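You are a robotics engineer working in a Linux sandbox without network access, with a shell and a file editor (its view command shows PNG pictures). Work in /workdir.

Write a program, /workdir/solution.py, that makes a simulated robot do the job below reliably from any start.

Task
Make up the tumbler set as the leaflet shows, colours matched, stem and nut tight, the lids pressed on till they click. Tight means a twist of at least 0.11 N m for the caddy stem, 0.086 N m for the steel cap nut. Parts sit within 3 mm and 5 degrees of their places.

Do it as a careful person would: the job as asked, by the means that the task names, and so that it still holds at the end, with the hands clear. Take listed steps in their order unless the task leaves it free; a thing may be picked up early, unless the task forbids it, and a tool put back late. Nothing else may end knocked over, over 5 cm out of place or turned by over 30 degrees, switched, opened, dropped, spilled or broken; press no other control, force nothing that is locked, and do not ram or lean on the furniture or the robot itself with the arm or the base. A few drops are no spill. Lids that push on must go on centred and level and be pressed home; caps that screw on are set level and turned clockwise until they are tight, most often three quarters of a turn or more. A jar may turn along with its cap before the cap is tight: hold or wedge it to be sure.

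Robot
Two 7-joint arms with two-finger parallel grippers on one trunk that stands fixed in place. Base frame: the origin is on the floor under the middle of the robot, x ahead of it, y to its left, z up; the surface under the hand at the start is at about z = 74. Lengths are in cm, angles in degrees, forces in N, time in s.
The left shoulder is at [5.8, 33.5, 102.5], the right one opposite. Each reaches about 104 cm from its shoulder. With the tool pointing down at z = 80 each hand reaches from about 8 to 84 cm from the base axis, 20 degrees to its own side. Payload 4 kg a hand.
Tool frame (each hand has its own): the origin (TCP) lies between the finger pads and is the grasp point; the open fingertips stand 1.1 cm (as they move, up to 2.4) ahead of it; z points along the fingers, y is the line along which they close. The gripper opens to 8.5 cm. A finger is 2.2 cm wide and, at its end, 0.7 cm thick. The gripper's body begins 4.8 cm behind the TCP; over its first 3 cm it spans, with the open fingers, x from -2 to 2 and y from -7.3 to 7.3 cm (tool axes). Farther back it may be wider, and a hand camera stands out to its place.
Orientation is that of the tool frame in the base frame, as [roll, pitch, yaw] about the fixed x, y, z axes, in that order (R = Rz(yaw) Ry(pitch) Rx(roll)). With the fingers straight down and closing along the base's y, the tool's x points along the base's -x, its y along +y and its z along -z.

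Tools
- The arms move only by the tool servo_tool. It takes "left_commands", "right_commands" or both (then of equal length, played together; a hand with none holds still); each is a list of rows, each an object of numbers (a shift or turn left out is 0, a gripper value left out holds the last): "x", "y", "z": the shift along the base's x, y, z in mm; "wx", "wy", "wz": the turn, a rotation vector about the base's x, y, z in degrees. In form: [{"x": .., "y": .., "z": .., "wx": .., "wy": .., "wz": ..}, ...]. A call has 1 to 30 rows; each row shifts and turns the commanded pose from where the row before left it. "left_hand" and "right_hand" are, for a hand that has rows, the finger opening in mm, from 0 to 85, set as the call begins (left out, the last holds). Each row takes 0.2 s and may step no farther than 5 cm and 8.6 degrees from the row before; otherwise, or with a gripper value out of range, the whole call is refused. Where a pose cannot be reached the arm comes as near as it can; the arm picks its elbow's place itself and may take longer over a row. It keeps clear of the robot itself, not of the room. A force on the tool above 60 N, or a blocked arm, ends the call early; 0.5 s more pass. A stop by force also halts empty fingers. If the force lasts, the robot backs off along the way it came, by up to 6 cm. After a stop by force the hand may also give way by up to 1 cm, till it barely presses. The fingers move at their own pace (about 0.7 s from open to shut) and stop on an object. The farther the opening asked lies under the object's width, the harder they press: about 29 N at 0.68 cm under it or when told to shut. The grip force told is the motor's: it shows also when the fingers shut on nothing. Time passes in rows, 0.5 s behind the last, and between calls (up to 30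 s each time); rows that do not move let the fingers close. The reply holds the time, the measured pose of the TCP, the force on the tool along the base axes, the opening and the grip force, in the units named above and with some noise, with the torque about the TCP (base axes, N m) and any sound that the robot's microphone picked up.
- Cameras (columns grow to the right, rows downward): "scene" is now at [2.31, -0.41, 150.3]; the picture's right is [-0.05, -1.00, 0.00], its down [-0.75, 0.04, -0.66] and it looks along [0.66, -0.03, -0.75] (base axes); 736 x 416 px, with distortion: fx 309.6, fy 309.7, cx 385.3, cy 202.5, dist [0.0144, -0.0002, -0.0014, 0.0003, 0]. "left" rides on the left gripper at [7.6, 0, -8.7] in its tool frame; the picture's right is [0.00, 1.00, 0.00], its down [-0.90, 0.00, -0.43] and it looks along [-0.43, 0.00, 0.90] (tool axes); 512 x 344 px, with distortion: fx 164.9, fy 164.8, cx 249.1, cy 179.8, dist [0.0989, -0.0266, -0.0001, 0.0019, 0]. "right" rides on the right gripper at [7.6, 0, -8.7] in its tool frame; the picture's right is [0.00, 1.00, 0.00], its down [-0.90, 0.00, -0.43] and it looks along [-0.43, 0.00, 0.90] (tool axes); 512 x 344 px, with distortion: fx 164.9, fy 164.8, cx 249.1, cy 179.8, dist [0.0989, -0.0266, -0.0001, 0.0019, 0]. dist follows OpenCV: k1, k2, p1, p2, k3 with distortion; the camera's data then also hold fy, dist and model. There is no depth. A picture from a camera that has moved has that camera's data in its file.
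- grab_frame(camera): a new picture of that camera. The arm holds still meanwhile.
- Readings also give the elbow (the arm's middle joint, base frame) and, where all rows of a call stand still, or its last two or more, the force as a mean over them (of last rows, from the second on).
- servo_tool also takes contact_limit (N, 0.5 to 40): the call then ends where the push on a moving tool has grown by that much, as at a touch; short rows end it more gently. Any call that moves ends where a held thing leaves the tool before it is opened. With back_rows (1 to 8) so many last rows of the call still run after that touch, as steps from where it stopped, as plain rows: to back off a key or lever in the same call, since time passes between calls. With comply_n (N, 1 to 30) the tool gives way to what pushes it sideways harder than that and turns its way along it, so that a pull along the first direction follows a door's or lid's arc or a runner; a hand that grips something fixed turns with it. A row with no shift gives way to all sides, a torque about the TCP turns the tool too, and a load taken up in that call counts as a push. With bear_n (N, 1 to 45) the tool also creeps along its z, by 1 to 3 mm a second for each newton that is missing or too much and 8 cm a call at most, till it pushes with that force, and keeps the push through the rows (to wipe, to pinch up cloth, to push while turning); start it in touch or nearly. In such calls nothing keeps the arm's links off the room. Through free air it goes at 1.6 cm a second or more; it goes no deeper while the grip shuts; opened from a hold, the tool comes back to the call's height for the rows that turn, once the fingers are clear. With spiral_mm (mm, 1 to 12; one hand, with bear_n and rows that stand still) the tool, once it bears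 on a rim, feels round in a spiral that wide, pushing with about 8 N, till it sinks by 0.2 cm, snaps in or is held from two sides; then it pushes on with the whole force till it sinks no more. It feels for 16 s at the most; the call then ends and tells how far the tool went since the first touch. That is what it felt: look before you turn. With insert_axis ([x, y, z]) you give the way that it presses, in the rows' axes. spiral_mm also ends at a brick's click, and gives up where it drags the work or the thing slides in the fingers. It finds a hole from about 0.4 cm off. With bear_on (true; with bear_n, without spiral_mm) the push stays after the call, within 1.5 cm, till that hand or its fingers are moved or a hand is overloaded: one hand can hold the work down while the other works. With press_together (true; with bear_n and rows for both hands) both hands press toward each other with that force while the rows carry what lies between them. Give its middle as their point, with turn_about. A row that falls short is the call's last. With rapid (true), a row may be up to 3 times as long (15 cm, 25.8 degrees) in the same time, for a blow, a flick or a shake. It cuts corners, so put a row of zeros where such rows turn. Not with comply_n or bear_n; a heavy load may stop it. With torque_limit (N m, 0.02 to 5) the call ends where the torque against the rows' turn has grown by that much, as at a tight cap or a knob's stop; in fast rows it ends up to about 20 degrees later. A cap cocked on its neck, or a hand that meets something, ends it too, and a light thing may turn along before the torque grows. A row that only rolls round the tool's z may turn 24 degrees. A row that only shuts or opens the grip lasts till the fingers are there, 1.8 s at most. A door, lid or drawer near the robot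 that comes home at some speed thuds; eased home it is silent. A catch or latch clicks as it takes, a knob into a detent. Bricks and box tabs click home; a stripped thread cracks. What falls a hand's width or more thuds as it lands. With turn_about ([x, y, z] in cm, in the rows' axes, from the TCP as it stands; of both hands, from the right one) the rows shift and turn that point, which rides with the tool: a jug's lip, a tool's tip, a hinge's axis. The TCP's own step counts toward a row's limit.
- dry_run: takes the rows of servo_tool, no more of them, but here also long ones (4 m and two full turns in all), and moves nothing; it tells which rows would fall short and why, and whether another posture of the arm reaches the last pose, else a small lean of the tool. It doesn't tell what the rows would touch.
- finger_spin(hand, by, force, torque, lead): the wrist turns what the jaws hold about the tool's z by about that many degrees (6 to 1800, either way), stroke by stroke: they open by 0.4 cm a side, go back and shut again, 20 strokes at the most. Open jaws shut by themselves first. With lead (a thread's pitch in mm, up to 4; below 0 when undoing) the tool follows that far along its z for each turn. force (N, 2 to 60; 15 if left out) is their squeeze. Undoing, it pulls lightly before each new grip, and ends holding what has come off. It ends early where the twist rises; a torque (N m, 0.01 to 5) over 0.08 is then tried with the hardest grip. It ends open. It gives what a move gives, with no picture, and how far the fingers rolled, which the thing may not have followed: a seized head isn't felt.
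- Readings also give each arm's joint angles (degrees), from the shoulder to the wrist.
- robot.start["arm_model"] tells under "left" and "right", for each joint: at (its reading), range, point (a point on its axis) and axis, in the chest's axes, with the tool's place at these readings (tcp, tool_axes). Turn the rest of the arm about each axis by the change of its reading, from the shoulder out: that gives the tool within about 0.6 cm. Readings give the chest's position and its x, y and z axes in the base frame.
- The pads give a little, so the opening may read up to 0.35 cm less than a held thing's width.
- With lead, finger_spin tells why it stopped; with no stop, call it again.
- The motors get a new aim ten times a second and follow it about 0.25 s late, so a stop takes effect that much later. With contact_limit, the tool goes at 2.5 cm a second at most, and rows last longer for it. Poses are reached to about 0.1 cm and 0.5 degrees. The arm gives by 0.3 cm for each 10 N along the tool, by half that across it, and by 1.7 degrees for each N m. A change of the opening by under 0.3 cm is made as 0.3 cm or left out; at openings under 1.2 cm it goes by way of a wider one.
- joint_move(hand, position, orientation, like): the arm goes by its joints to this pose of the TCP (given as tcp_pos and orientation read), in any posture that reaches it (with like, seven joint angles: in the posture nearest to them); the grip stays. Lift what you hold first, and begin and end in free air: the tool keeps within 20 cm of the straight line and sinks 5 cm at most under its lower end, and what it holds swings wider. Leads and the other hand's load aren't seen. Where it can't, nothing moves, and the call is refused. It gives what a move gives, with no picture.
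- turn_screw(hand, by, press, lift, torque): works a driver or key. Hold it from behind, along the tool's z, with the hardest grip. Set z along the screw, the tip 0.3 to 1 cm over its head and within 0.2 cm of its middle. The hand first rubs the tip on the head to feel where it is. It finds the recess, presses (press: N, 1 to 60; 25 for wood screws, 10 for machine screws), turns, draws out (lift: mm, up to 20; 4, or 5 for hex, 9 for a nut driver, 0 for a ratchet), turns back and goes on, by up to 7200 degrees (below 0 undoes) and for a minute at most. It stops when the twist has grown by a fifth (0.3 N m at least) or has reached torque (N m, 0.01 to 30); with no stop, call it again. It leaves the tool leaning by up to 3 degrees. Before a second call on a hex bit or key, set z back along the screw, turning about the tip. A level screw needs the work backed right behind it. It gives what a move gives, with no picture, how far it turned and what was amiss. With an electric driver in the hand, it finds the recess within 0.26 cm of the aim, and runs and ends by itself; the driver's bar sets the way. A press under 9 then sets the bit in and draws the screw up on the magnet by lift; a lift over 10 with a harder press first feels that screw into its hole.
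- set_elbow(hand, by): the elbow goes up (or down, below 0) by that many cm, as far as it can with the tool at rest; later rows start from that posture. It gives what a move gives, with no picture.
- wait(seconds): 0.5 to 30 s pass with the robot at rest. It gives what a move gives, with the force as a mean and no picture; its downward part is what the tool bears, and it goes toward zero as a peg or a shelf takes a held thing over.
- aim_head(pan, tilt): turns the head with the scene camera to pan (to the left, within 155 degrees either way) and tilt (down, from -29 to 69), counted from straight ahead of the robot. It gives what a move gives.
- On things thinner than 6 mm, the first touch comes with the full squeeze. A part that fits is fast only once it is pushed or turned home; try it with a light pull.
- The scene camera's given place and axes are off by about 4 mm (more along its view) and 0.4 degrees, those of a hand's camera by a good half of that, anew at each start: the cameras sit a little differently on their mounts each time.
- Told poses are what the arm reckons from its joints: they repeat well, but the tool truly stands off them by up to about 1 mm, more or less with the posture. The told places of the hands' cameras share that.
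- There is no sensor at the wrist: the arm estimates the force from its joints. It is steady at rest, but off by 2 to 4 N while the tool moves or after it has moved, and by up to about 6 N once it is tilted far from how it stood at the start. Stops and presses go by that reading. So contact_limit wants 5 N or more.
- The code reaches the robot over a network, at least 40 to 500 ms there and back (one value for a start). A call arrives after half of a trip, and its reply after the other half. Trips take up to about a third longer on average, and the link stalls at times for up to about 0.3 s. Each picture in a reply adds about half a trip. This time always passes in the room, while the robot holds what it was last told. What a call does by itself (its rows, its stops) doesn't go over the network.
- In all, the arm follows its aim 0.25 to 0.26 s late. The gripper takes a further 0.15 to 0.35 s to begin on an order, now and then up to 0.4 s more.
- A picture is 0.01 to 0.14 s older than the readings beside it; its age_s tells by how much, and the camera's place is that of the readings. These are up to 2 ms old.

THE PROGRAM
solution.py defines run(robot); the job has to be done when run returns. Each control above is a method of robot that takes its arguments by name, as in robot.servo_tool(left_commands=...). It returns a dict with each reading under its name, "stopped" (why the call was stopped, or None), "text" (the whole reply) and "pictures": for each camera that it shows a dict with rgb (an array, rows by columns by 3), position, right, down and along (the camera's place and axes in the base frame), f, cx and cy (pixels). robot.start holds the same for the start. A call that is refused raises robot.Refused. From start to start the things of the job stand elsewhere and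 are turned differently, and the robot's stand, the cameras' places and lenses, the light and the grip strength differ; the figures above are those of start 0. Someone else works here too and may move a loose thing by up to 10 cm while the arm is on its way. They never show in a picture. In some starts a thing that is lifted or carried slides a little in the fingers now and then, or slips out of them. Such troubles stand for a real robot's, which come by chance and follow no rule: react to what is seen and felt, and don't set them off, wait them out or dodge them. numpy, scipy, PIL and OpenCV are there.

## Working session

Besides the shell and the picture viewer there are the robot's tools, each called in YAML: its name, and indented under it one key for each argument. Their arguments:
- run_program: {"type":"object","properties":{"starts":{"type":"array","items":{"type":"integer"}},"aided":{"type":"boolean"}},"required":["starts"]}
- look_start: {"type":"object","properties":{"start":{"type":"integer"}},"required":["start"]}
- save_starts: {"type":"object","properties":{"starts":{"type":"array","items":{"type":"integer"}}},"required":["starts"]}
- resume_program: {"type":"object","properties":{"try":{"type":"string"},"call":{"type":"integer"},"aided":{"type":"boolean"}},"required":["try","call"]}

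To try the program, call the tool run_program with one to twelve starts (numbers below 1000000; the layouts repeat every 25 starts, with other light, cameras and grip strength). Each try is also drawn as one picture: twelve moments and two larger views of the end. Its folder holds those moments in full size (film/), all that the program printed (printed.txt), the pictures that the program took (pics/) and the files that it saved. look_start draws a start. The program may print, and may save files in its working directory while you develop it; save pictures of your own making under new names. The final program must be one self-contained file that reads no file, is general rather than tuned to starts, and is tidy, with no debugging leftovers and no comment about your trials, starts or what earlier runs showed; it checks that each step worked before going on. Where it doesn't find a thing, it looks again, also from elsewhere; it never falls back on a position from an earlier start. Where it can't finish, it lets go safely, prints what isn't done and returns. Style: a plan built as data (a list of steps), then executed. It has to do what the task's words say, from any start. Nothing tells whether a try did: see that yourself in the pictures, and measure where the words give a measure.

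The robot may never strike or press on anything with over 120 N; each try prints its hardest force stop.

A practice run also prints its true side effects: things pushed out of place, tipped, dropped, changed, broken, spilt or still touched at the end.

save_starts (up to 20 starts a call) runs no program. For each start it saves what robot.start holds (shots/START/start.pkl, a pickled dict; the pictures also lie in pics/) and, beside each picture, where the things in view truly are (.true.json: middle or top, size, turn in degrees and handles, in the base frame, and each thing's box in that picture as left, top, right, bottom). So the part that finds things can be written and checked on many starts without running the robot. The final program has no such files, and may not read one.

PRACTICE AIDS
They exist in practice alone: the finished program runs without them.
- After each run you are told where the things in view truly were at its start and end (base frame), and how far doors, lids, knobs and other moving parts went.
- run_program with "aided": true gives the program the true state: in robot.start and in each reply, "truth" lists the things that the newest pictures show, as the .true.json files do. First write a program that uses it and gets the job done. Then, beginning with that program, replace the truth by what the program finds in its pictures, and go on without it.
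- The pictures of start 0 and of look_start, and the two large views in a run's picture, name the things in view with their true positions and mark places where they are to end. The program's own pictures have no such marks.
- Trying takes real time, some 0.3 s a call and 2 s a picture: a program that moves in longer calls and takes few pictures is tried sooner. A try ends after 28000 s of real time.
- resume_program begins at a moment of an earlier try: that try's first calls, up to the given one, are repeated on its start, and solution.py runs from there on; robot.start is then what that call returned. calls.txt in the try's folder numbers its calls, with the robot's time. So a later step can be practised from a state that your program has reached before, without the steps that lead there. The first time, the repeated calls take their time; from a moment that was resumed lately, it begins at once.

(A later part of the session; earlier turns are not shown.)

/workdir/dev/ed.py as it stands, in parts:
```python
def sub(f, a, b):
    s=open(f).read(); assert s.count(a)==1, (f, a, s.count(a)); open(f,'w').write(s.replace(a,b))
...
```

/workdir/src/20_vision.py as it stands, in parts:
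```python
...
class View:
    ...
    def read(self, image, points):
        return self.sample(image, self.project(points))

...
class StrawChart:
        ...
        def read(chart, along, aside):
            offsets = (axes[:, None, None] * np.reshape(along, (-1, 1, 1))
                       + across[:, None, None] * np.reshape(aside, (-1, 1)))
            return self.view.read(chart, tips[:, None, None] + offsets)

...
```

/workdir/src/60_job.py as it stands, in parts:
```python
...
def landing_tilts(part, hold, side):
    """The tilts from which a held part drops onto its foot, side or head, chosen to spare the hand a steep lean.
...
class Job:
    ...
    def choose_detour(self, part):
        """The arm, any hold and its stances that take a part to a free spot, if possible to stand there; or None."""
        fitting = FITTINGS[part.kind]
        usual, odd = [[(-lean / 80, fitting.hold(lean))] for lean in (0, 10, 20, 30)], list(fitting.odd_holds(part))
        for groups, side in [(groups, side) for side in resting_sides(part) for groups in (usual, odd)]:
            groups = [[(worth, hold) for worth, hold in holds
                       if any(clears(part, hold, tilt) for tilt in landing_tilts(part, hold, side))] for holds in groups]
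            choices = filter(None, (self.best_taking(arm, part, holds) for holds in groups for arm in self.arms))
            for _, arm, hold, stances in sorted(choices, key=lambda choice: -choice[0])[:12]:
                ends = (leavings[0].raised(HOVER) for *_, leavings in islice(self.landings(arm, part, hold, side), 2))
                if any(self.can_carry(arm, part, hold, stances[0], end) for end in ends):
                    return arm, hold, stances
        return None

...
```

```bash
cd /workdir; export OMP_NUM_THREADS=1; python - <<'E'
exec(open('/workdir/dev/ed.py').read())
sub(J,"for tilt in landing_tilts(part, hold, side))] for holds in groups]","for tilt in landing_tilts(part, hold, side))]\n                      for holds in groups]")
E
diff -r dev/src_049pre src | grep -c '^>' ; sed -n 322,340p src/60_job.py; sed -n 126,150p src/50_bench.py; sed -n 70,82p src/40_room.py; sed -n 762,774p src/20_vision.py | head -30; bash dev/build.sh; python dev/lint.py; awk 'length>120' solution.py | wc -l; grep -n "LOG\|dev/\|open(" solution.py | head; time python dev/t_plan.py 0 | tail -5; V=0 python dev/t_straw_one.py /tmp/none.py 194 | tail -3
```

```text
67
        place = self.bench.caddy.pose.pos if part.last_seen is None else part.last_seen
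        yield self.look_down(self.arm_for(place), place[1])
        for arm in self.arms:
            yield self.look_over(arm)
        yield self.scene_view()

    def viewpoints(self, arm, place, azimuth, height):
        """Easy stances, about so high above a place, from which a hand sees it from about an azimuth; the best first.

        The lower the hand, the more it leans, so as to see things from the side.
        """
        stances = [Stance.aimed(place, (height + more) / math.cos(math.radians(lean)), azimuth + swing, lean)
                   for more, swing, lean in grid([0, 5, 10], steps(30, 15), steps(30, 15))]
        stances = [stance for stance in stances if arm.chain.ease(stance) > 1.5 and abs(arm.chain.roll(stance)) < 145]
        found = reaches(self.bench.room(), arm, stances, OPEN, 0, place)
        slant = 15 if height > 7 else 30
        found.sort(key=lambda entry: entry[1].pos[2] / 15 + abs(entry[1].lean - slant) / 80 - entry[0])
        return [stance for _, stance in found]

                score = self.spot_near(view, part, 1.2)[1]
                if score < 0.2 and not self.sighted(view, part, 11.0, 0.8):
                    LOG("gone?", part.name, round(score, 2), round(flat(part.pose.pos - view.eye)), low=True)
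                    if part.colour in COLOURS and flat(part.pose.pos - view.eye) < 20:
                        part.lose()

    def caddy_sighted(self, view):
        """Whether the caddy, with what is fitted to it, shows at or near its place; if so it is measured anew."""
        caddy, others = self.caddy, self.loose()
        for shift, step, swing in ((0.3, 0.1, 2), (1.8, 0.2, 24)):
            near = steps(shift, step)
            changes = grid(near, near, [0], [0], [0], steps(swing, 2))
            rough = best_match([view], caddy, caddy.pose, changes, others=others)[0]
            fit = measure([view], caddy, rough, LYING_FLAT, others)
            LOG("caddy", len(caddy.parts), fit.pose.pos - caddy.pose.pos, round(fit.pose.yaw, 1), round(fit.support, 2), fit.points, low=fit.support < 0.7)
            needed = np.interp(len(caddy.parts), [3, 4, 10], [0.75, 0.6, 0.5])
            caddy.missed = not (fit.support > needed and fit.points > 40)
            if not caddy.missed:
                caddy.move_to(fit.pose)
                break
        return not caddy.missed

    def knocked_out(self, view, part):
        """Whether a fitted part's colour is gone from its seat while the caddy is in its place; if so it is lost."""
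        share = colour_share(view, part, self.things(part))
        """For each foot place and axis, whether a slender part would rest there: upright, or held up on both halves.

        What runs along the foot of the leaflet is its border.
        """
        along = np.linspace(0.2, part.shape.height - 0.2, 17)[:, None]
        stations = (feet[:, None] + axes[:, None] * along).reshape(-1, 3)
        free = (stations[:, 2] > self.floor(stations, -0.5) - 0.1) & (stations[:, 0] < LEAFLET_FRONT)
        nearest = KDTree(self.points).query(stations, distance_upper_bound=1.1)[0]
        held = ((stations[:, 2] < self.floor(stations) + 1.0) | (nearest < 1.1)).reshape(-1, 17)
        return (free.reshape(-1, 17).all(axis=1) & (stations[8::17, 0] < LEAFLET_FRONT - 2)
                & held[:, :9].any(axis=1) & (held[:, 8:].any(axis=1) | (axes[:, 2] > 0.98)))

    def gap(self, hand, stance):
        end, middle, squarely = end_facing(view, part)
        hollow, rim = (middle + points @ part.pose.rot.T for points in (inside, ring(32) * (radius - 0.2)))
        hollow, rim = (view.read(view.hsv[..., 2], points)[view.shows(points, others)] for points in (hollow, rim))
        if squarely > 0.25 and len(hollow) > 32 and len(rim) > 12:
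            evidence += end * squarely ** 2 * np.clip(0.62 - np.percentile(hollow, 12) / np.median(rim), -0.3, 0.3)
    return evidence


def colour_share(view, part, others):
    """How much of the part's body, as far as that would show, has its colour; NaN if next to nothing would show."""
    height, points, areas = coloured_faces(part)
    points = part.pose.place(points + UP * height)
    facing = np.sum(areas @ part.pose.rot.T * unit(view.eye - points), axis=1)
unused run
2806 lines; over 120: 0 over 125: 0 max 120
[]
0
1115:def top_is_open(views, part, others):
2134:            if abs(top_is_open(views, part, others)) < 0.05:
2139:        if top_is_open(views, part, others) < 0:
194 [([72.6, -12.5, 74.5], 89)]
 -> [ 72.44 -12.54  74.52] [-0.16  0.99  0.02] 1.16 369Traceback (most recent call last):
  File "/workdir/dev/t_plan.py", line 33, in <module>
    t0=time.time(); f=Fake(n); f.scene=pic(f'/workdir/runs/005_start{n}/x_scene.pkl'); job=J(f); job.f=f; job.log=''; job.survey(); b=job.bench
                                       ~~~^^^^^^^^^^^^^^^^^^^^^^^^^^^^^^^^^^^^^^^^^^^
  File "/workdir/dev/lib.py", line 10, in pic
    if f.endswith('.pkl'): return pickle.load(open(f,'rb'))
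                                              ~~~~^^^^^^^^
FileNotFoundError: [Errno 2] No such file or directory: '/workdir/runs/005_start0/x_scene.pkl'

real	0m0.430s
user	0m0.338s
sys	0m0.048s
```

```bash
cd /workdir; export OMP_NUM_THREADS=1; ls runs | grep ^005; time timeout 400 python dev/t_plan.py $(ls runs | grep '^005_start[0-9]*$' | head -1 | sed 's/005_start//') | tail -8; cp solution.py dev/solution_049.py; cp -r src dev/src_049
```

```text
005_start1
005_start10
005_start11
005_start12
005_start2
005_start3
005_start4
005_start5
005_start6
005_start7
005_start8
005_start9
1  ws:r15/220 bg:r-0/190 sn:r0/90 pb:l24/60 gb:r24/280 ob:r24/230 tb:l18/130 pt:l18/50 * gt:l0/170 gt:r18/300 ot:l18/210 tt:l18/150 pl:r0/80 gl:r15/310 ol:r15/190 tl:r8/130 ss:l40/70 ss:r20/280 ss:r20/200 ss:r20/170 calls 394 clock 847 cpu 67 routes 108 43s failed 0
real	1m7.680s
user	1m7.532s
sys	0m0.131s
```

run_program:
  starts: [25,26,27,28,29,30,31,32,33,34,35,36]

```text
start 25: the program ran to its end; ended at 1440 s after 873 calls; force stops 0; side effects: none; picture: runs/049_start25/film.png
truly, at the start (base frame, cm): tumbler caddy middle [67.6, 5.0, 75.6], turned -90.0 degrees; teal silicone boot middle [63.1, 39.1, 75.9], turned -176.0 degrees; teal tumbler middle [68.4, 30.5, 79.3], turned -90.0 degrees; steel straw middle [75.7, -10.1, 81.7], turned -91.0 degrees; orange silicone boot middle [54.1, 40.9, 75.9], turned -92.0 degrees; orange tumbler middle [83.3, 30.9, 78.7], turned 76.0 degrees; steel straw middle [75.5, -15.3, 81.7], turned -91.0 degrees; green silicone boot middle [60.9, 27.5, 75.9], turned -90.0 degrees; green tumbler middle [69.7, 41.8, 79.3], turned 96.0 degrees; steel straw middle [75.4, -20.5, 81.7], turned -91.0 degrees; purple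 silicone boot middle [53.4, 27.5, 75.9], turned -90.0 degrees; purple tumbler middle [75.7, 34.3, 79.3], turned 117.0 degrees; steel straw middle [75.3, -25.7, 81.7], turned -91.0 degrees; round caddy grip middle [60.5, -21.1, 75.5], turned 66.0 degrees; teal tumbler lid middle [54.0, -30.5, 75.4], turned 95.0 degrees; orange tumbler lid middle [66.1, -10.3, 75.4], turned 28.0 degrees
truly, at the end (base frame, cm): tumbler caddy middle [57.9, 5.0, 75.6], turned -90.0 degrees; teal silicone boot middle [53.5, 9.5, 76.5], turned 141.0 degrees; teal tumbler middle [53.5, 9.5, 80.3], turned -124.0 degrees; steel straw middle [62.4, 9.5, 83.2], turned -170.0 degrees; orange silicone boot middle [53.4, 0.7, 76.5], turned -121.0 degrees; orange tumbler middle [53.4, 0.7, 80.3], turned 44.0 degrees; steel straw middle [62.4, 0.6, 83.2], turned -61.0 degrees; green silicone boot middle [62.3, 0.6, 76.5], turned -35.0 degrees; green tumbler middle [62.4, 0.6, 80.3], turned 76.0 degrees; steel straw middle [53.4, 0.7, 83.2], turned -43.0 degrees; purple silicone boot middle [62.4, 9.4, 76.5], turned -75.0 degrees; purple tumbler middle [62.4, 9.4, 80.3], turned -72.0 degrees; steel straw middle [53.4, 9.6, 83.2], turned -45.0 degrees; round caddy grip middle [57.9, 5.0, 92.0], turned 73.0 degrees; teal tumbler lid middle [53.5, 9.5, 85.3], turned 179.0 degrees; orange tumbler lid middle [53.4, 0.7, 85.3], turned 141.0 degrees
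The tumbler set is made up.

start 26: the program ran to its end; ended at 1507 s after 883 calls; force stops 0; side effects: none; picture: runs/049_start26/film.png
truly, at the start (base frame, cm): tumbler caddy middle [66.6, -0.9, 75.6], turned -91.0 degrees; teal silicone boot middle [52.3, 40.3, 75.9], turned -84.0 degrees; teal tumbler middle [68.4, 25.5, 79.3], turned -90.0 degrees; steel straw middle [75.9, -15.4, 81.7], turned -91.0 degrees; orange silicone boot middle [55.6, 29.7, 75.9], turned 47.0 degrees; orange tumbler middle [76.1, 25.5, 79.3], turned -90.0 degrees; steel straw middle [75.8, -20.6, 81.7], turned -91.0 degrees; green silicone boot middle [60.9, 22.5, 75.9], turned -90.0 degrees; green tumbler middle [74.3, 34.8, 79.3], turned -170.0 degrees; steel straw middle [75.7, -25.8, 81.7], turned -91.0 degrees; purple silicone boot middle [54.5, 17.7, 75.9], turned 5.0 degrees; purple tumbler middle [60.1, 40.4, 79.3], turned 49.0 degrees; steel straw middle [75.5, -31.0, 81.7], turned -91.0 degrees; round caddy grip middle [53.6, -31.6, 75.5], turned 102.0 degrees; teal tumbler lid middle [62.6, -46.1, 74.8], turned 1.0 degrees; orange tumbler lid middle [70.7, -14.8, 75.4], turned -101.0 degrees
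truly, at the end (base frame, cm): tumbler caddy middle [58.1, -1.0, 75.6], turned -91.0 degrees; teal silicone boot middle [53.8, 3.5, 76.5], turned -119.0 degrees; teal tumbler middle [53.8, 3.6, 80.3], turned -127.0 degrees; steel straw middle [62.7, 3.3, 83.2], turned 176.0 degrees; orange silicone boot middle [53.7, -5.3, 76.5], turned 62.0 degrees; orange tumbler middle [53.7, -5.3, 80.3], turned -104.0 degrees; steel straw middle [62.5, -5.3, 83.2], turned -60.0 degrees; green silicone boot middle [62.4, -5.4, 76.5], turned -72.0 degrees; green tumbler middle [62.5, -5.3, 80.3], turned -180.0 degrees; steel straw middle [53.6, -5.3, 83.2], turned -44.0 degrees; purple silicone boot middle [62.6, 3.3, 76.5], turned 4.0 degrees; purple tumbler middle [62.7, 3.3, 80.3], turned 18.0 degrees; steel straw middle [53.8, 3.6, 83.2], turned -42.0 degrees; round caddy grip middle [58.0, -0.9, 92.0], turned 104.0 degrees; teal tumbler lid middle [53.8, 3.6, 85.3], turned 28.0 degrees; orange tumbler lid middle [53.7, -5.3, 85.3], turned -81.0 degrees
The tumbler set is made up.

start 27: the program ran to its end; ended at 1543 s after 900 calls; force stops 0; side effects: none; picture: runs/049_start27/film.png
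truly, at the start (base frame, cm): tumbler caddy middle [67.6, -5.0, 75.6], turned -90.0 degrees; teal silicone boot middle [60.9, 28.5, 75.9], turned -90.0 degrees; teal tumbler middle [68.4, 20.5, 79.3], turned -90.0 degrees; steel straw middle [73.5, -21.4, 81.7], turned -92.0 degrees; orange silicone boot middle [53.4, 28.5, 75.9], turned -90.0 degrees; orange tumbler middle [76.1, 20.5, 79.3], turned -90.0 degrees; steel straw middle [73.3, -26.6, 81.7], turned -92.0 degrees; green silicone boot middle [60.9, 17.5, 75.9], turned -90.0 degrees; green tumbler middle [52.8, 20.1, 79.3], turned 9.0 degrees; steel straw middle [73.1, -31.7, 81.7], turned -92.0 degrees; purple silicone boot middle [52.8, 12.6, 75.9], turned 91.0 degrees; purple tumbler middle [76.0, 34.6, 79.3], turned -159.0 degrees; steel straw middle [72.9, -36.9, 81.7], turned -92.0 degrees; round caddy grip middle [61.1, -36.0, 75.5], turned -128.0 degrees; teal tumbler lid middle [53.6, -34.1, 75.4], turned -13.0 degrees; orange tumbler lid middle [66.2, -21.6, 75.4], turned -107.0 degrees
truly, at the end (base frame, cm): tumbler caddy middle [58.0, -4.8, 75.6], turned -90.0 degrees; teal silicone boot middle [53.6, -0.3, 76.5], turned -116.0 degrees; teal tumbler middle [53.6, -0.3, 80.3], turned -126.0 degrees; steel straw middle [62.5, -0.3, 83.2], turned -103.0 degrees; orange silicone boot middle [53.7, -9.2, 76.5], turned 127.0 degrees; orange tumbler middle [53.7, -9.1, 80.3], turned -104.0 degrees; steel straw middle [62.5, -9.2, 83.2], turned -50.0 degrees; green silicone boot middle [62.5, -9.2, 76.5], turned -65.0 degrees; green tumbler middle [62.5, -9.2, 80.3], turned 19.0 degrees; steel straw middle [53.7, -9.1, 83.2], turned -44.0 degrees; purple silicone boot middle [62.5, -0.4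, 76.5], turned -178.0 degrees; purple tumbler middle [62.5, -0.3, 80.3], turned 155.0 degrees; steel straw middle [53.6, -0.3, 83.2], turned -36.0 degrees; round caddy grip middle [58.0, -4.8, 92.0], turned -106.0 degrees; teal tumbler lid middle [53.6, -0.3, 85.3], turned 6.0 degrees; orange tumbler lid middle [53.7, -9.1, 85.3], turned -93.0 degrees
The tumbler set is made up.

start 28: the program ran to its end; ended at 1683 s after 954 calls; force stops 0; side effects: none; picture: runs/049_start28/film.png
truly, at the start (base frame, cm): tumbler caddy middle [67.1, -0.7, 75.6], turned -87.0 degrees; teal silicone boot middle [69.9, 32.3, 75.9], turned -175.0 degrees; teal tumbler middle [68.4, 25.5, 79.3], turned -90.0 degrees; steel straw middle [76.0, -17.1, 81.7], turned -94.0 degrees; orange silicone boot middle [53.4, 33.5, 75.9], turned -90.0 degrees; orange tumbler middle [76.1, 25.5, 79.3], turned -90.0 degrees; steel straw middle [75.6, -22.2, 81.7], turned -94.0 degrees; green silicone boot middle [60.9, 22.5, 75.9], turned -90.0 degrees; green tumbler middle [58.6, 40.8, 79.3], turned 34.0 degrees; steel straw middle [75.3, -27.4, 81.7], turned -94.0 degrees; purple silicone boot middle [54.4, 26.0, 75.9], turned -98.0 degrees; purple tumbler middle [76.9, 35.3, 79.3], turned -47.0 degrees; steel straw middle [74.9, -32.6, 81.7], turned -94.0 degrees; round caddy grip middle [70.6, -20.5, 75.5], turned 131.0 degrees; teal tumbler lid middle [69.2, -31.0, 75.4], turned -155.0 degrees; orange tumbler lid middle [61.7, -15.0, 75.4], turned -22.0 degrees
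truly, at the end (base frame, cm): tumbler caddy middle [57.9, -0.7, 75.6], turned -87.0 degrees; teal silicone boot middle [53.4, 3.6, 76.5], turned 58.0 degrees; teal tumbler middle [53.4, 3.7, 80.3], turned -53.0 degrees; steel straw middle [62.1, 3.9, 83.2], turned -179.0 degrees; orange silicone boot middle [53.7, -5.2, 76.5], turned -68.0 degrees; orange tumbler middle [53.7, -5.2, 80.3], turned -119.0 degrees; steel straw middle [62.5, -4.8, 83.2], turned -45.0 degrees; green silicone boot middle [62.5, -4.8, 76.5], turned -70.0 degrees; green tumbler middle [62.5, -4.8, 80.3], turned 19.0 degrees; steel straw middle [53.7, -5.2, 83.2], turned -49.0 degrees; purple silicone boot middle [62.1, 3.9, 76.5], turned -10.0 degrees; purple tumbler middle [62.1, 3.9, 80.3], turned -110.0 degrees; steel straw middle [53.4, 3.7, 83.2], turned -46.0 degrees; round caddy grip middle [57.9, -0.7, 92.0], turned 146.0 degrees; teal tumbler lid middle [53.4, 3.7, 85.3], turned -133.0 degrees; orange tumbler lid middle [53.7, -5.2, 85.3], turned -22.0 degrees
The tumbler set is made up.

start 29: the program ran to its end; ended at 1590 s after 861 calls; force stops 0; side effects: none; picture: runs/049_start29/film.png
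truly, at the start (base frame, cm): tumbler caddy middle [67.6, 0.0, 75.6], turned -90.0 degrees; teal silicone boot middle [66.7, 38.4, 75.9], turned 71.0 degrees; teal tumbler middle [68.4, 25.5, 79.3], turned -90.0 degrees; steel straw middle [74.1, -17.6, 81.7], turned -94.0 degrees; orange silicone boot middle [53.4, 33.5, 75.9], turned -90.0 degrees; orange tumbler middle [76.1, 25.5, 79.3], turned -90.0 degrees; steel straw middle [73.7, -22.8, 81.7], turned -94.0 degrees; green silicone boot middle [60.9, 22.5, 75.9], turned -90.0 degrees; green tumbler middle [55.1, 40.6, 79.3], turned 6.0 degrees; steel straw middle [73.4, -28.0, 81.7], turned -94.0 degrees; purple silicone boot middle [53.5, 24.8, 75.9], turned 165.0 degrees; purple tumbler middle [74.9, 34.6, 79.3], turned 20.0 degrees; steel straw middle [73.0, -33.1, 81.7], turned -94.0 degrees; round caddy grip middle [57.5, -38.8, 75.5], turned 134.0 degrees; teal tumbler lid middle [65.7, -30.0, 75.4], turned 153.0 degrees; orange tumbler lid middle [61.0, -18.1, 75.4], turned -94.0 degrees
truly, at the end (base frame, cm): tumbler caddy middle [58.1, -0.1, 75.6], turned -90.0 degrees; teal silicone boot middle [53.6, 4.4, 76.5], turned -14.0 degrees; teal tumbler middle [53.6, 4.5, 80.3], turned -128.0 degrees; steel straw middle [62.5, 4.3, 83.2], turned -113.0 degrees; orange silicone boot middle [53.6, -4.4, 76.5], turned -105.0 degrees; orange tumbler middle [53.6, -4.3, 80.3], turned -102.0 degrees; steel straw middle [62.6, -4.5, 83.2], turned -58.0 degrees; green silicone boot middle [62.5, -4.5, 76.5], turned -73.0 degrees; green tumbler middle [62.5, -4.5, 80.3], turned -14.0 degrees; steel straw middle [53.5, -4.3, 83.2], turned -55.0 degrees; purple silicone boot middle [62.5, 4.3, 76.5],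 turned -119.0 degrees; purple tumbler middle [62.5, 4.3, 80.3], turned -33.0 degrees; steel straw middle [53.6, 4.4, 83.2], turned -54.0 degrees; round caddy grip middle [58.0, -0.1, 92.0], turned 155.0 degrees; teal tumbler lid middle [53.6, 4.5, 85.3], turned 177.0 degrees; orange tumbler lid middle [53.6, -4.3, 85.3], turned -76.0 degrees
The tumbler set is made up.

start 30: the program ran to its end; ended at 1460 s after 865 calls; force stops 0; side effects: none; picture: runs/049_start30/film.png
truly, at the start (base frame, cm): tumbler caddy middle [66.3, -1.7, 75.6], turned -95.0 degrees; teal silicone boot middle [60.9, 33.5, 75.9], turned -90.0 degrees; teal tumbler middle [68.4, 25.5, 79.3], turned -90.0 degrees; steel straw middle [75.1, -18.0, 81.7], turned -90.0 degrees; orange silicone boot middle [54.9, 40.3, 75.9], turned -77.0 degrees; orange tumbler middle [76.1, 25.5, 79.3], turned -90.0 degrees; steel straw middle [75.1, -23.2, 81.7], turned -90.0 degrees; green silicone boot middle [60.9, 22.5, 75.9], turned -90.0 degrees; green tumbler middle [69.0, 38.5, 79.3], turned -167.0 degrees; steel straw middle [75.1, -28.4, 81.7], turned -90.0 degrees; purple silicone boot middle [52.7, 17.8, 75.9], turned 105.0 degrees; purple tumbler middle [76.1, 36.5, 79.3], turned -90.0 degrees; steel straw middle [75.1, -33.6, 81.7], turned -90.0 degrees; round caddy grip middle [66.1, -46.2, 74.9], turned 120.0 degrees; teal tumbler lid middle [69.1, -20.8, 75.4], turned -58.0 degrees; orange tumbler lid middle [62.1, -19.5, 75.4], turned -90.0 degrees
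truly, at the end (base frame, cm): tumbler caddy middle [58.1, -1.2, 75.6], turned -92.0 degrees; teal silicone boot middle [53.8, 3.4, 76.5], turned -123.0 degrees; teal tumbler middle [53.8, 3.4, 80.3], turned -130.0 degrees; steel straw middle [62.6, 3.3, 83.2], turned 180.0 degrees; orange silicone boot middle [53.5, -5.4, 76.5], turned -97.0 degrees; orange tumbler middle [53.5, -5.4, 80.3], turned -108.0 degrees; steel straw middle [62.3, -5.7, 83.2], turned -95.0 degrees; green silicone boot middle [62.4, -5.7, 76.5], turned -89.0 degrees; green tumbler middle [62.4, -5.7, 80.3], turned 153.0 degrees; steel straw middle [53.4, -5.4, 83.2], turned -39.0 degrees; purple silicone boot middle [62.5, 3.2, 76.5], turned 115.0 degrees; purple tumbler middle [62.6, 3.2, 80.3], turned -160.0 degrees; steel straw middle [53.8, 3.4, 83.2], turned -53.0 degrees; round caddy grip middle [58.0, -1.2, 92.0], turned 165.0 degrees; teal tumbler lid middle [53.8, 3.4, 85.3], turned -29.0 degrees; orange tumbler lid middle [53.5, -5.4, 85.3], turned -25.0 degrees
The tumbler set is made up.

start 31: the program ran to its end; ended at 1567 s after 919 calls; force stops 0; side effects: none; picture: runs/049_start31/film.png
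truly, at the start (base frame, cm): tumbler caddy middle [66.1, -2.2, 75.6], turned -96.0 degrees; teal silicone boot middle [54.8, 39.7, 75.9], turned 55.0 degrees; teal tumbler middle [68.4, 25.5, 79.3], turned -90.0 degrees; steel straw middle [75.0, -19.5, 81.7], turned -89.0 degrees; orange silicone boot middle [53.4, 33.5, 75.9], turned -90.0 degrees; orange tumbler middle [74.8, 25.7, 79.3], turned -7.0 degrees; steel straw middle [75.1, -24.7, 81.7], turned -89.0 degrees; green silicone boot middle [60.9, 22.5, 75.9], turned -90.0 degrees; green tumbler middle [68.4, 36.5, 79.3], turned -90.0 degrees; steel straw middle [75.2, -29.9, 81.7], turned -89.0 degrees; purple silicone boot middle [53.4, 22.5, 75.9], turned -90.0 degrees; purple tumbler middle [76.1, 36.5, 79.3], turned -90.0 degrees; steel straw middle [75.3, -35.1, 81.7], turned -89.0 degrees; round caddy grip middle [62.8, -39.2, 75.5], turned -89.0 degrees; teal tumbler lid middle [69.3, -26.1, 75.4], turned -71.0 degrees; orange tumbler lid middle [68.5, -18.5, 75.4], turned 88.0 degrees
truly, at the end (base frame, cm): tumbler caddy middle [58.0, -2.1, 75.6], turned -96.0 degrees; teal silicone boot middle [54.2, 2.8, 76.5], turned -3.0 degrees; teal tumbler middle [54.1, 2.8, 80.3], turned -120.0 degrees; steel straw middle [62.8, 1.8, 83.2], turned -25.0 degrees; orange silicone boot middle [53.1, -5.9, 76.5], turned 85.0 degrees; orange tumbler middle [53.1, -5.9, 80.3], turned -18.0 degrees; steel straw middle [61.9, -6.8, 83.2], turned -58.0 degrees; green silicone boot middle [61.9, -6.9, 76.5], turned -80.0 degrees; green tumbler middle [62.0, -6.9, 80.3], turned -112.0 degrees; steel straw middle [53.1, -5.9, 83.2], turned -46.0 degrees; purple silicone boot middle [62.9, 1.8, 76.5], turned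 -69.0 degrees; purple tumbler middle [62.9, 1.8, 80.3], turned -151.0 degrees; steel straw middle [54.1, 2.8, 83.2], turned -53.0 degrees; round caddy grip middle [58.0, -2.1, 92.0], turned -45.0 degrees; teal tumbler lid middle [54.1, 2.8, 85.3], turned -65.0 degrees; orange tumbler lid middle [53.1, -5.9, 85.3], turned 112.0 degrees
put the far right tumbler in: the green tumbler slipped out of the fingers
put the far right lid in: the green lid slipped out of the fingers
The tumbler set is made up.

start 32: the program ran to its end; ended at 1526 s after 891 calls; force stops 0; side effects: none; picture: runs/049_start32/film.png
truly, at the start (base frame, cm): tumbler caddy middle [65.2, -11.9, 75.6], turned -92.0 degrees; teal silicone boot middle [60.6, 27.2, 75.9], turned -98.0 degrees; teal tumbler middle [68.4, 15.5, 79.3], turned -90.0 degrees; steel straw middle [76.4, -26.8, 81.7], turned -91.0 degrees; orange silicone boot middle [53.1, 27.1, 75.9], turned 90.0 degrees; orange tumbler middle [76.1, 15.5, 79.3], turned -90.0 degrees; steel straw middle [76.3, -32.0, 81.7], turned -91.0 degrees; green silicone boot middle [60.9, 12.5, 75.9], turned -90.0 degrees; green tumbler middle [58.6, 19.7, 79.3], turned -88.0 degrees; steel straw middle [76.2, -37.2, 81.7], turned -91.0 degrees; purple silicone boot middle [53.4, 12.5, 75.9], turned -90.0 degrees; purple tumbler middle [76.0, 25.1, 79.3], turned 134.0 degrees; steel straw middle [76.1, -42.4, 81.7], turned -91.0 degrees; round caddy grip middle [67.1, -55.7, 74.9], turned 163.0 degrees; teal tumbler lid middle [66.2, -39.8, 75.4], turned -48.0 degrees; orange tumbler lid middle [65.5, -28.2, 75.4], turned 40.0 degrees
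truly, at the end (base frame, cm): tumbler caddy middle [58.0, -11.7, 75.6], turned -94.0 degrees; teal silicone boot middle [54.0, -7.0, 76.5], turned -38.0 degrees; teal tumbler middle [54.0, -7.0, 80.3], turned -120.0 degrees; steel straw middle [62.7, -7.6, 83.2], turned -19.0 degrees; orange silicone boot middle [53.4, -15.8, 76.5], turned 119.0 degrees; orange tumbler middle [53.3, -15.7, 80.3], turned -101.0 degrees; steel straw middle [62.2, -16.3, 83.2], turned -51.0 degrees; green silicone boot middle [62.2, -16.4, 76.5], turned -93.0 degrees; green tumbler middle [62.2, -16.3, 80.3], turned -68.0 degrees; steel straw middle [53.3, -15.7, 83.2], turned -41.0 degrees; purple silicone boot middle [62.8, -7.6, 76.5], turned -165.0 degrees; purple tumbler middle [62.8, -7.6, 80.3], turned 106.0 degrees; steel straw middle [53.9, -6.9, 83.2], turned -51.0 degrees; round caddy grip middle [58.0, -11.7, 92.0], turned -153.0 degrees; teal tumbler lid middle [54.0, -7.0, 85.3], turned -10.0 degrees; orange tumbler lid middle [53.3, -15.7, 85.3], turned 162.0 degrees
The tumbler set is made up.

start 33: the program ran to its end; ended at 1671 s after 865 calls; force stops 0; side effects: none; picture: runs/049_start33/film.png
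truly, at the start (base frame, cm): tumbler caddy middle [64.1, -6.8, 75.6], turned -103.0 degrees; teal silicone boot middle [60.8, 33.7, 75.9], turned -54.0 degrees; teal tumbler middle [68.4, 20.5, 79.3], turned -90.0 degrees; steel straw middle [75.1, -23.0, 81.7], turned -90.0 degrees; orange silicone boot middle [55.8, 24.5, 75.9], turned -157.0 degrees; orange tumbler middle [82.2, 20.6, 78.7], turned 140.0 degrees; steel straw middle [75.1, -28.2, 81.7], turned -90.0 degrees; green silicone boot middle [60.9, 17.5, 75.9], turned -90.0 degrees; green tumbler middle [68.8, 33.3, 79.3], turned -94.0 degrees; steel straw middle [75.1, -33.4, 81.7], turned -90.0 degrees; purple silicone boot middle [53.4, 17.5, 75.9], turned -90.0 degrees; purple tumbler middle [76.1, 31.5, 79.3], turned -90.0 degrees; steel straw middle [75.1, -38.6, 81.7], turned -90.0 degrees; round caddy grip middle [61.1, -33.4, 75.5], turned 11.0 degrees; teal tumbler lid middle [68.2, -33.5, 75.4], turned -17.0 degrees; orange tumbler lid middle [71.0, -24.7, 75.4], turned 89.0 degrees
truly, at the end (base frame, cm): tumbler caddy middle [57.9, -6.9, 75.6], turned -103.0 degrees; teal silicone boot middle [54.5, -1.7, 76.5], turned -95.0 degrees; teal tumbler middle [54.5, -1.6, 80.3], turned -123.0 degrees; steel straw middle [63.2, -3.5, 83.2], turned -18.0 degrees; orange silicone boot middle [52.6, -10.2, 76.5], turned -149.0 degrees; orange tumbler middle [52.6, -10.1, 80.3], turned 139.0 degrees; steel straw middle [61.2, -12.2, 83.2], turned -58.0 degrees; green silicone boot middle [61.2, -12.2, 76.5], turned -115.0 degrees; green tumbler middle [61.2, -12.1, 80.3], turned 27.0 degrees; steel straw middle [52.6, -10.1, 83.2], turned -39.0 degrees; purple silicone boot middle [63.2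, -3.5, 76.5], turned -62.0 degrees; purple tumbler middle [63.2, -3.4, 80.3], turned -150.0 degrees; steel straw middle [54.4, -1.6, 83.2], turned -52.0 degrees; round caddy grip middle [58.0, -7.0, 92.0], turned -76.0 degrees; teal tumbler lid middle [54.5, -1.6, 85.3], turned -33.0 degrees; orange tumbler lid middle [52.6, -10.1, 85.3], turned 116.0 degrees
The tumbler set is made up.

start 34: the program ran to its end; ended at 2196 s after 1064 calls; force stops 0; side effects: none; picture: runs/049_start34/film.png
truly, at the start (base frame, cm): tumbler caddy middle [67.0, -1.5, 75.6], turned -88.0 degrees; teal silicone boot middle [60.4, 29.7, 75.9], turned -115.0 degrees; teal tumbler middle [70.4, 25.6, 79.3], turned 83.0 degrees; steel straw middle [74.1, -17.7, 81.7], turned -90.0 degrees; orange silicone boot middle [53.8, 39.6, 75.9], turned -144.0 degrees; orange tumbler middle [76.1, 25.5, 79.3], turned -90.0 degrees; steel straw middle [74.1, -22.9, 81.7], turned -90.0 degrees; green silicone boot middle [60.9, 22.5, 75.9], turned -90.0 degrees; green tumbler middle [66.0, 39.0, 79.3], turned 51.0 degrees; steel straw middle [74.1, -28.1, 81.7], turned -90.0 degrees; purple silicone boot middle [53.6, 18.9, 75.9], turned 41.0 degrees; purple tumbler middle [76.1, 36.5, 79.3], turned -90.0 degrees; steel straw middle [74.0, -33.3, 81.7], turned -90.0 degrees; round caddy grip middle [70.4, -46.0, 74.9], turned 16.0 degrees; teal tumbler lid middle [53.5, -44.9, 75.0], turned 145.0 degrees; orange tumbler lid middle [66.2, -17.8, 75.4], turned 92.0 degrees
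truly, at the end (base frame, cm): tumbler caddy middle [58.0, -1.5, 75.6], turned -88.0 degrees; teal silicone boot middle [53.5, 2.8, 76.5], turned -150.0 degrees; teal tumbler middle [53.5, 2.9, 80.3], turned 49.0 degrees; steel straw middle [62.3, 3.2, 83.2], turned -111.0 degrees; orange silicone boot middle [53.8, -6.1, 76.5], turned 138.0 degrees; orange tumbler middle [53.8, -6.0, 80.3], turned -64.0 degrees; steel straw middle [62.6, -5.7, 83.2], turned -46.0 degrees; green silicone boot middle [62.5, -5.7, 76.5], turned -77.0 degrees; green tumbler middle [62.6, -5.7, 80.3], turned 21.0 degrees; steel straw middle [53.8, -6.1, 83.2], turned -46.0 degrees; purple silicone boot middle [62.3, 3.1, 76.5], turned 38.0 degrees; purple tumbler middle [62.3, 3.1, 80.3], turned -152.0 degrees; steel straw middle [53.6, 2.9, 83.2], turned -42.0 degrees; round caddy grip middle [58.0, -1.5, 92.0], turned 65.0 degrees; teal tumbler lid middle [53.5, 2.9, 85.3], turned 169.0 degrees; orange tumbler lid middle [53.8, -6.0, 85.3], turned 112.0 degrees
set the cap nut on: the fingers met something on their way to the nut
put the near right tumbler in: the orange tumbler slipped out of the fingers
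The tumbler set is made up.

start 35: the program ran to its end; ended at 1451 s after 877 calls; force stops 0; side effects: none; picture: runs/049_start35/film.png
truly, at the start (base frame, cm): tumbler caddy middle [66.1, -1.2, 75.6], turned -93.0 degrees; teal silicone boot middle [61.3, 40.4, 75.9], turned -36.0 degrees; teal tumbler middle [68.4, 25.5, 79.3], turned -90.0 degrees; steel straw middle [75.1, -18.0, 81.7], turned -90.0 degrees; orange silicone boot middle [52.1, 33.6, 75.9], turned -19.0 degrees; orange tumbler middle [83.5, 25.7, 78.7], turned -106.0 degrees; steel straw middle [75.1, -23.2, 81.7], turned -90.0 degrees; green silicone boot middle [60.9, 22.5, 75.9], turned -90.0 degrees; green tumbler middle [59.7, 31.9, 79.3], turned -167.0 degrees; steel straw middle [75.1, -28.4, 81.7], turned -90.0 degrees; purple silicone boot middle [53.4, 22.5, 75.9], turned -90.0 degrees; purple tumbler middle [69.5, 40.0, 79.3], turned -56.0 degrees; steel straw middle [75.1, -33.6, 81.7], turned -90.0 degrees; round caddy grip middle [58.3, -26.2, 75.5], turned -177.0 degrees; teal tumbler lid middle [68.8, -19.9, 75.4], turned -34.0 degrees; orange tumbler lid middle [61.2, -19.5, 75.4], turned 114.0 degrees
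truly, at the end (base frame, cm): tumbler caddy middle [58.0, -1.1, 75.6], turned -93.0 degrees; teal silicone boot middle [53.8, 3.6, 76.5], turned -72.0 degrees; teal tumbler middle [53.8, 3.6, 80.3], turned -126.0 degrees; steel straw middle [62.7, 3.1, 83.2], turned -140.0 degrees; orange silicone boot middle [53.4, -5.3, 76.5], turned 14.0 degrees; orange tumbler middle [53.4, -5.2, 80.3], turned -94.0 degrees; steel straw middle [62.3, -5.6, 83.2], turned -62.0 degrees; green silicone boot middle [62.2, -5.7, 76.5], turned -80.0 degrees; green tumbler middle [62.3, -5.7, 80.3], turned -180.0 degrees; steel straw middle [53.3, -5.2, 83.2], turned -47.0 degrees; purple silicone boot middle [62.7, 3.1, 76.5], turned -2.0 degrees; purple tumbler middle [62.7, 3.1, 80.3], turned -94.0 degrees; steel straw middle [53.8, 3.6, 83.2], turned -39.0 degrees; round caddy grip middle [58.0, -1.1, 92.0], turned -171.0 degrees; teal tumbler lid middle [53.8, 3.6, 85.3], turned -7.0 degrees; orange tumbler lid middle [53.4, -5.2, 85.3], turned 176.0 degrees
The tumbler set is made up.

start 36: the program ran to its end; ended at 1491 s after 877 calls; force stops 0; side effects: none; picture: runs/049_start36/film.png
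truly, at the start (base frame, cm): tumbler caddy middle [67.6, 0.0, 75.6], turned -90.0 degrees; teal silicone boot middle [62.6, 30.9, 75.9], turned -78.0 degrees; teal tumbler middle [69.5, 25.2, 79.3], turned -103.0 degrees; steel straw middle [74.0, -16.8, 81.7], turned -93.0 degrees; orange silicone boot middle [53.2, 37.7, 75.9], turned 56.0 degrees; orange tumbler middle [76.1, 25.5, 79.3], turned -90.0 degrees; steel straw middle [73.7, -22.0, 81.7], turned -93.0 degrees; green silicone boot middle [60.9, 22.5, 75.9], turned -90.0 degrees; green tumbler middle [64.6, 40.0, 79.3], turned 110.0 degrees; steel straw middle [73.5, -27.2, 81.7], turned -93.0 degrees; purple silicone boot middle [53.0, 23.1, 75.9], turned -13.0 degrees; purple tumbler middle [76.1, 32.3, 79.3], turned -78.0 degrees; steel straw middle [73.2, -32.4, 81.7], turned -93.0 degrees; round caddy grip middle [66.8, -32.2, 75.5], turned -175.0 degrees; teal tumbler lid middle [56.4, -30.8, 75.4], turned 170.0 degrees; orange tumbler lid middle [64.6, -16.6, 75.4], turned 87.0 degrees
truly, at the end (base frame, cm): tumbler caddy middle [58.0, -0.1, 75.6], turned -90.0 degrees; teal silicone boot middle [53.6, 4.4, 76.5], turned -117.0 degrees; teal tumbler middle [53.6, 4.5, 80.3], turned -142.0 degrees; steel straw middle [62.4, 4.5, 83.2], turned -137.0 degrees; orange silicone boot middle [53.6, -4.4, 76.5], turned 84.0 degrees; orange tumbler middle [53.6, -4.4, 80.3], turned -99.0 degrees; steel straw middle [62.4, -4.3, 83.2], turned -96.0 degrees; green silicone boot middle [62.4, -4.4, 76.5], turned 9.0 degrees; green tumbler middle [62.4, -4.4, 80.3], turned 84.0 degrees; steel straw middle [53.6, -4.4, 83.2], turned -46.0 degrees; purple silicone boot middle [62.4, 4.4, 76.5],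 turned 3.0 degrees; purple tumbler middle [62.4, 4.4, 80.3], turned -124.0 degrees; steel straw middle [53.6, 4.5, 83.2], turned -32.0 degrees; round caddy grip middle [57.9, -0.1, 92.0], turned -155.0 degrees; teal tumbler lid middle [53.6, 4.5, 85.3], turned -178.0 degrees; orange tumbler lid middle [53.6, -4.4, 85.3], turned 75.0 degrees
The tumbler set is made up.
```

View /workdir/runs/049_start34/film.png

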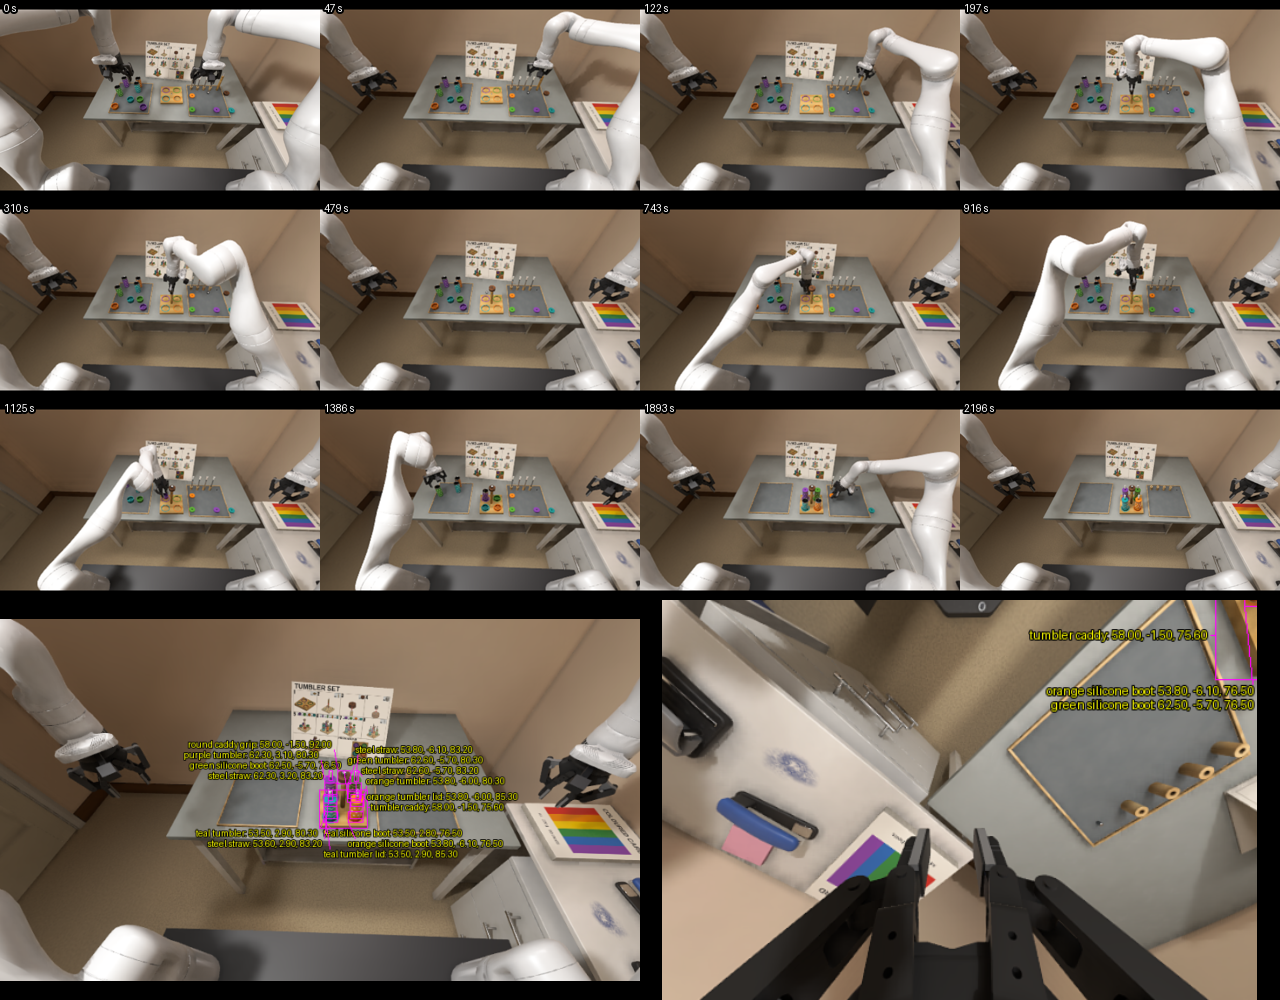

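```bash
cd /workdir; ls runs/049_start34 runs/049_start34/film; head -5 runs/049_start34/calls.txt | cut -c1-300; grep -n "finger_spin" runs/049_start34/calls.txt | cut -c1-260 | head -20; cmp solution.py dev/solution_049.py && echo same; grep -n "def screw_down" -A75 solution.py
```

```text
runs/049_start34:
calls.txt
film
film.png
pics
printed.txt
solution.py

runs/049_start34/film:
00_0s.png
01_47s.png
02_122s.png
03_197s.png
04_310s.png
05_479s.png
06_743s.png
07_916s.png
08_1125s.png
09_1386s.png
10_1893s.png
11_2196s.png
1 1.9 s set_elbow
2 4.8 s servo_tool
3 6.8 s set_elbow
4 10.2 s servo_tool
5 10.6 s grab_frame
same
2689:    def screw_down(self, kind):
2690-        """Turn a part on its thread until it is tight.
2691-
2692-        The wrist's torque reading is too rough to tell. But it takes about twice the asked twist to make the
2693-        pressed-down caddy turn along, or to make the hardest grip slip; a slip counts once it comes again at once.
2694-        """
2695-        if not self.fitted(kind, None):
2696-            self.fit(kind)
2697-        part, fitting, slipped = self.fitted(kind, None), FITTINGS[kind], False
2698-        if part.pose.pos[0] > WORKING_X + 4:
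2699-            self.draw_caddy_near(self.nearest_arm(part.pose.pos))
2700-        stances = [Stance.holding(fitting.hold(0), Pose(part.pose.pos), azimuth) for azimuth in range(0, 360, 30)]
2701-        arm = max(self.arms, key=lambda arm: min(arm.chain.ease(stances[0].raised(3)), 2)
2702-                  - flat(arm.pose.pos - part.pose.pos) / 100)
2703-        arm.jaws(fitting.diameter + SLACK)
2704-        if flat(arm.pose.pos - part.pose.pos) > 2:
2705-            self.go(arm, sorted(stances, key=lambda stance: abs(arm.chain.roll(stance))), LIFT)
2706-        for _ in range(16):
2707-            self.regrip(arm, part)
2708-            turned, gave = self.stroke(arm, part)
2709-            arm.jaws(fitting.diameter + SLACK)
2710-            arm.rise(1.0)
2711-            if gave == "caddy" or gave and slipped and turned < 7 * SHORT_STEP:
2712-                break
2713-            slipped = gave == "grip"
2714-        else:
2715-            raise Trouble(f"the {kind} does not get tight")
2716-        arm.rise(3.0)
2717-        if part.turned < THREADS[kind][1]:
2718-            raise Trouble(f"the {kind} binds before it is down on its seat")
2719-        part.pose = Pose(self.seat(kind, None))
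2720-
2721-    # -- getting clear
2722-
2723-    def back_off(self):
2724-        """Let go of anything that is not a load, and lift the hands clear; high if it is not known where a thing is."""
2725-        for arm in self.arms:
2726-            arm.aim = arm.pose
2727-            if not arm.load and arm.read("grasp_force") > 5 and arm.width > 0.2:
2728-                arm.jaws(min(arm.width + SLACK, OPEN))
2729-            if self.bench.room(arm.load).gap(arm.hand, arm.stance) < 1.5 and arm.chain.ease(arm.stance.raised(3)) > 0:
2730-                arm.rise(3.0)
2731-            roll = arm.read("joint angles")[6]
2732-            unwound = replace(arm.stance, azimuth=arm.stance.azimuth + arm.chain.outward * math.copysign(30, roll))
2733-            if abs(roll) > 168 and self.bench.room(arm.load).gap(arm.hand, unwound) > 1.0:
2734-                arm.glide(unwound)
2735-            rise = CLEAR_HEIGHT - arm.pose.pos[2]
2736-            if (self.bench.lost() or self.bench.caddy.missed) and rise > 1:
2737-                self.go(arm, [Stance.of(arm.aim).raised(share * rise) for share in (1, 0.7, 0.4, 0)])
2738-
2739-    def recover(self):
2740-        """Get ready to try a step again."""
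2741-        self.back_off()
2742-        if self.bench.caddy.missed:
2743-            self.find_caddy_again()
2744-
2745-    def withdraw(self):
2746-        """Set down whatever a hand still holds, and take both hands aside."""
2747-        for arm in self.arms:
2748-            if arm.load:
2749-                self.put_down(arm)
2750-        for arm in self.arms:
2751-            self.park(arm)
2752-
2753-
2754-# ----------------------------------------------------------------------------------------------
2755-# The plan
2756-# ----------------------------------------------------------------------------------------------
2757-
2758-@dataclass(frozen=True)
2759-class Step:
2760-    aim: str
2761-    action: object
2762-    arguments: tuple = ()
2763-
2764-
```

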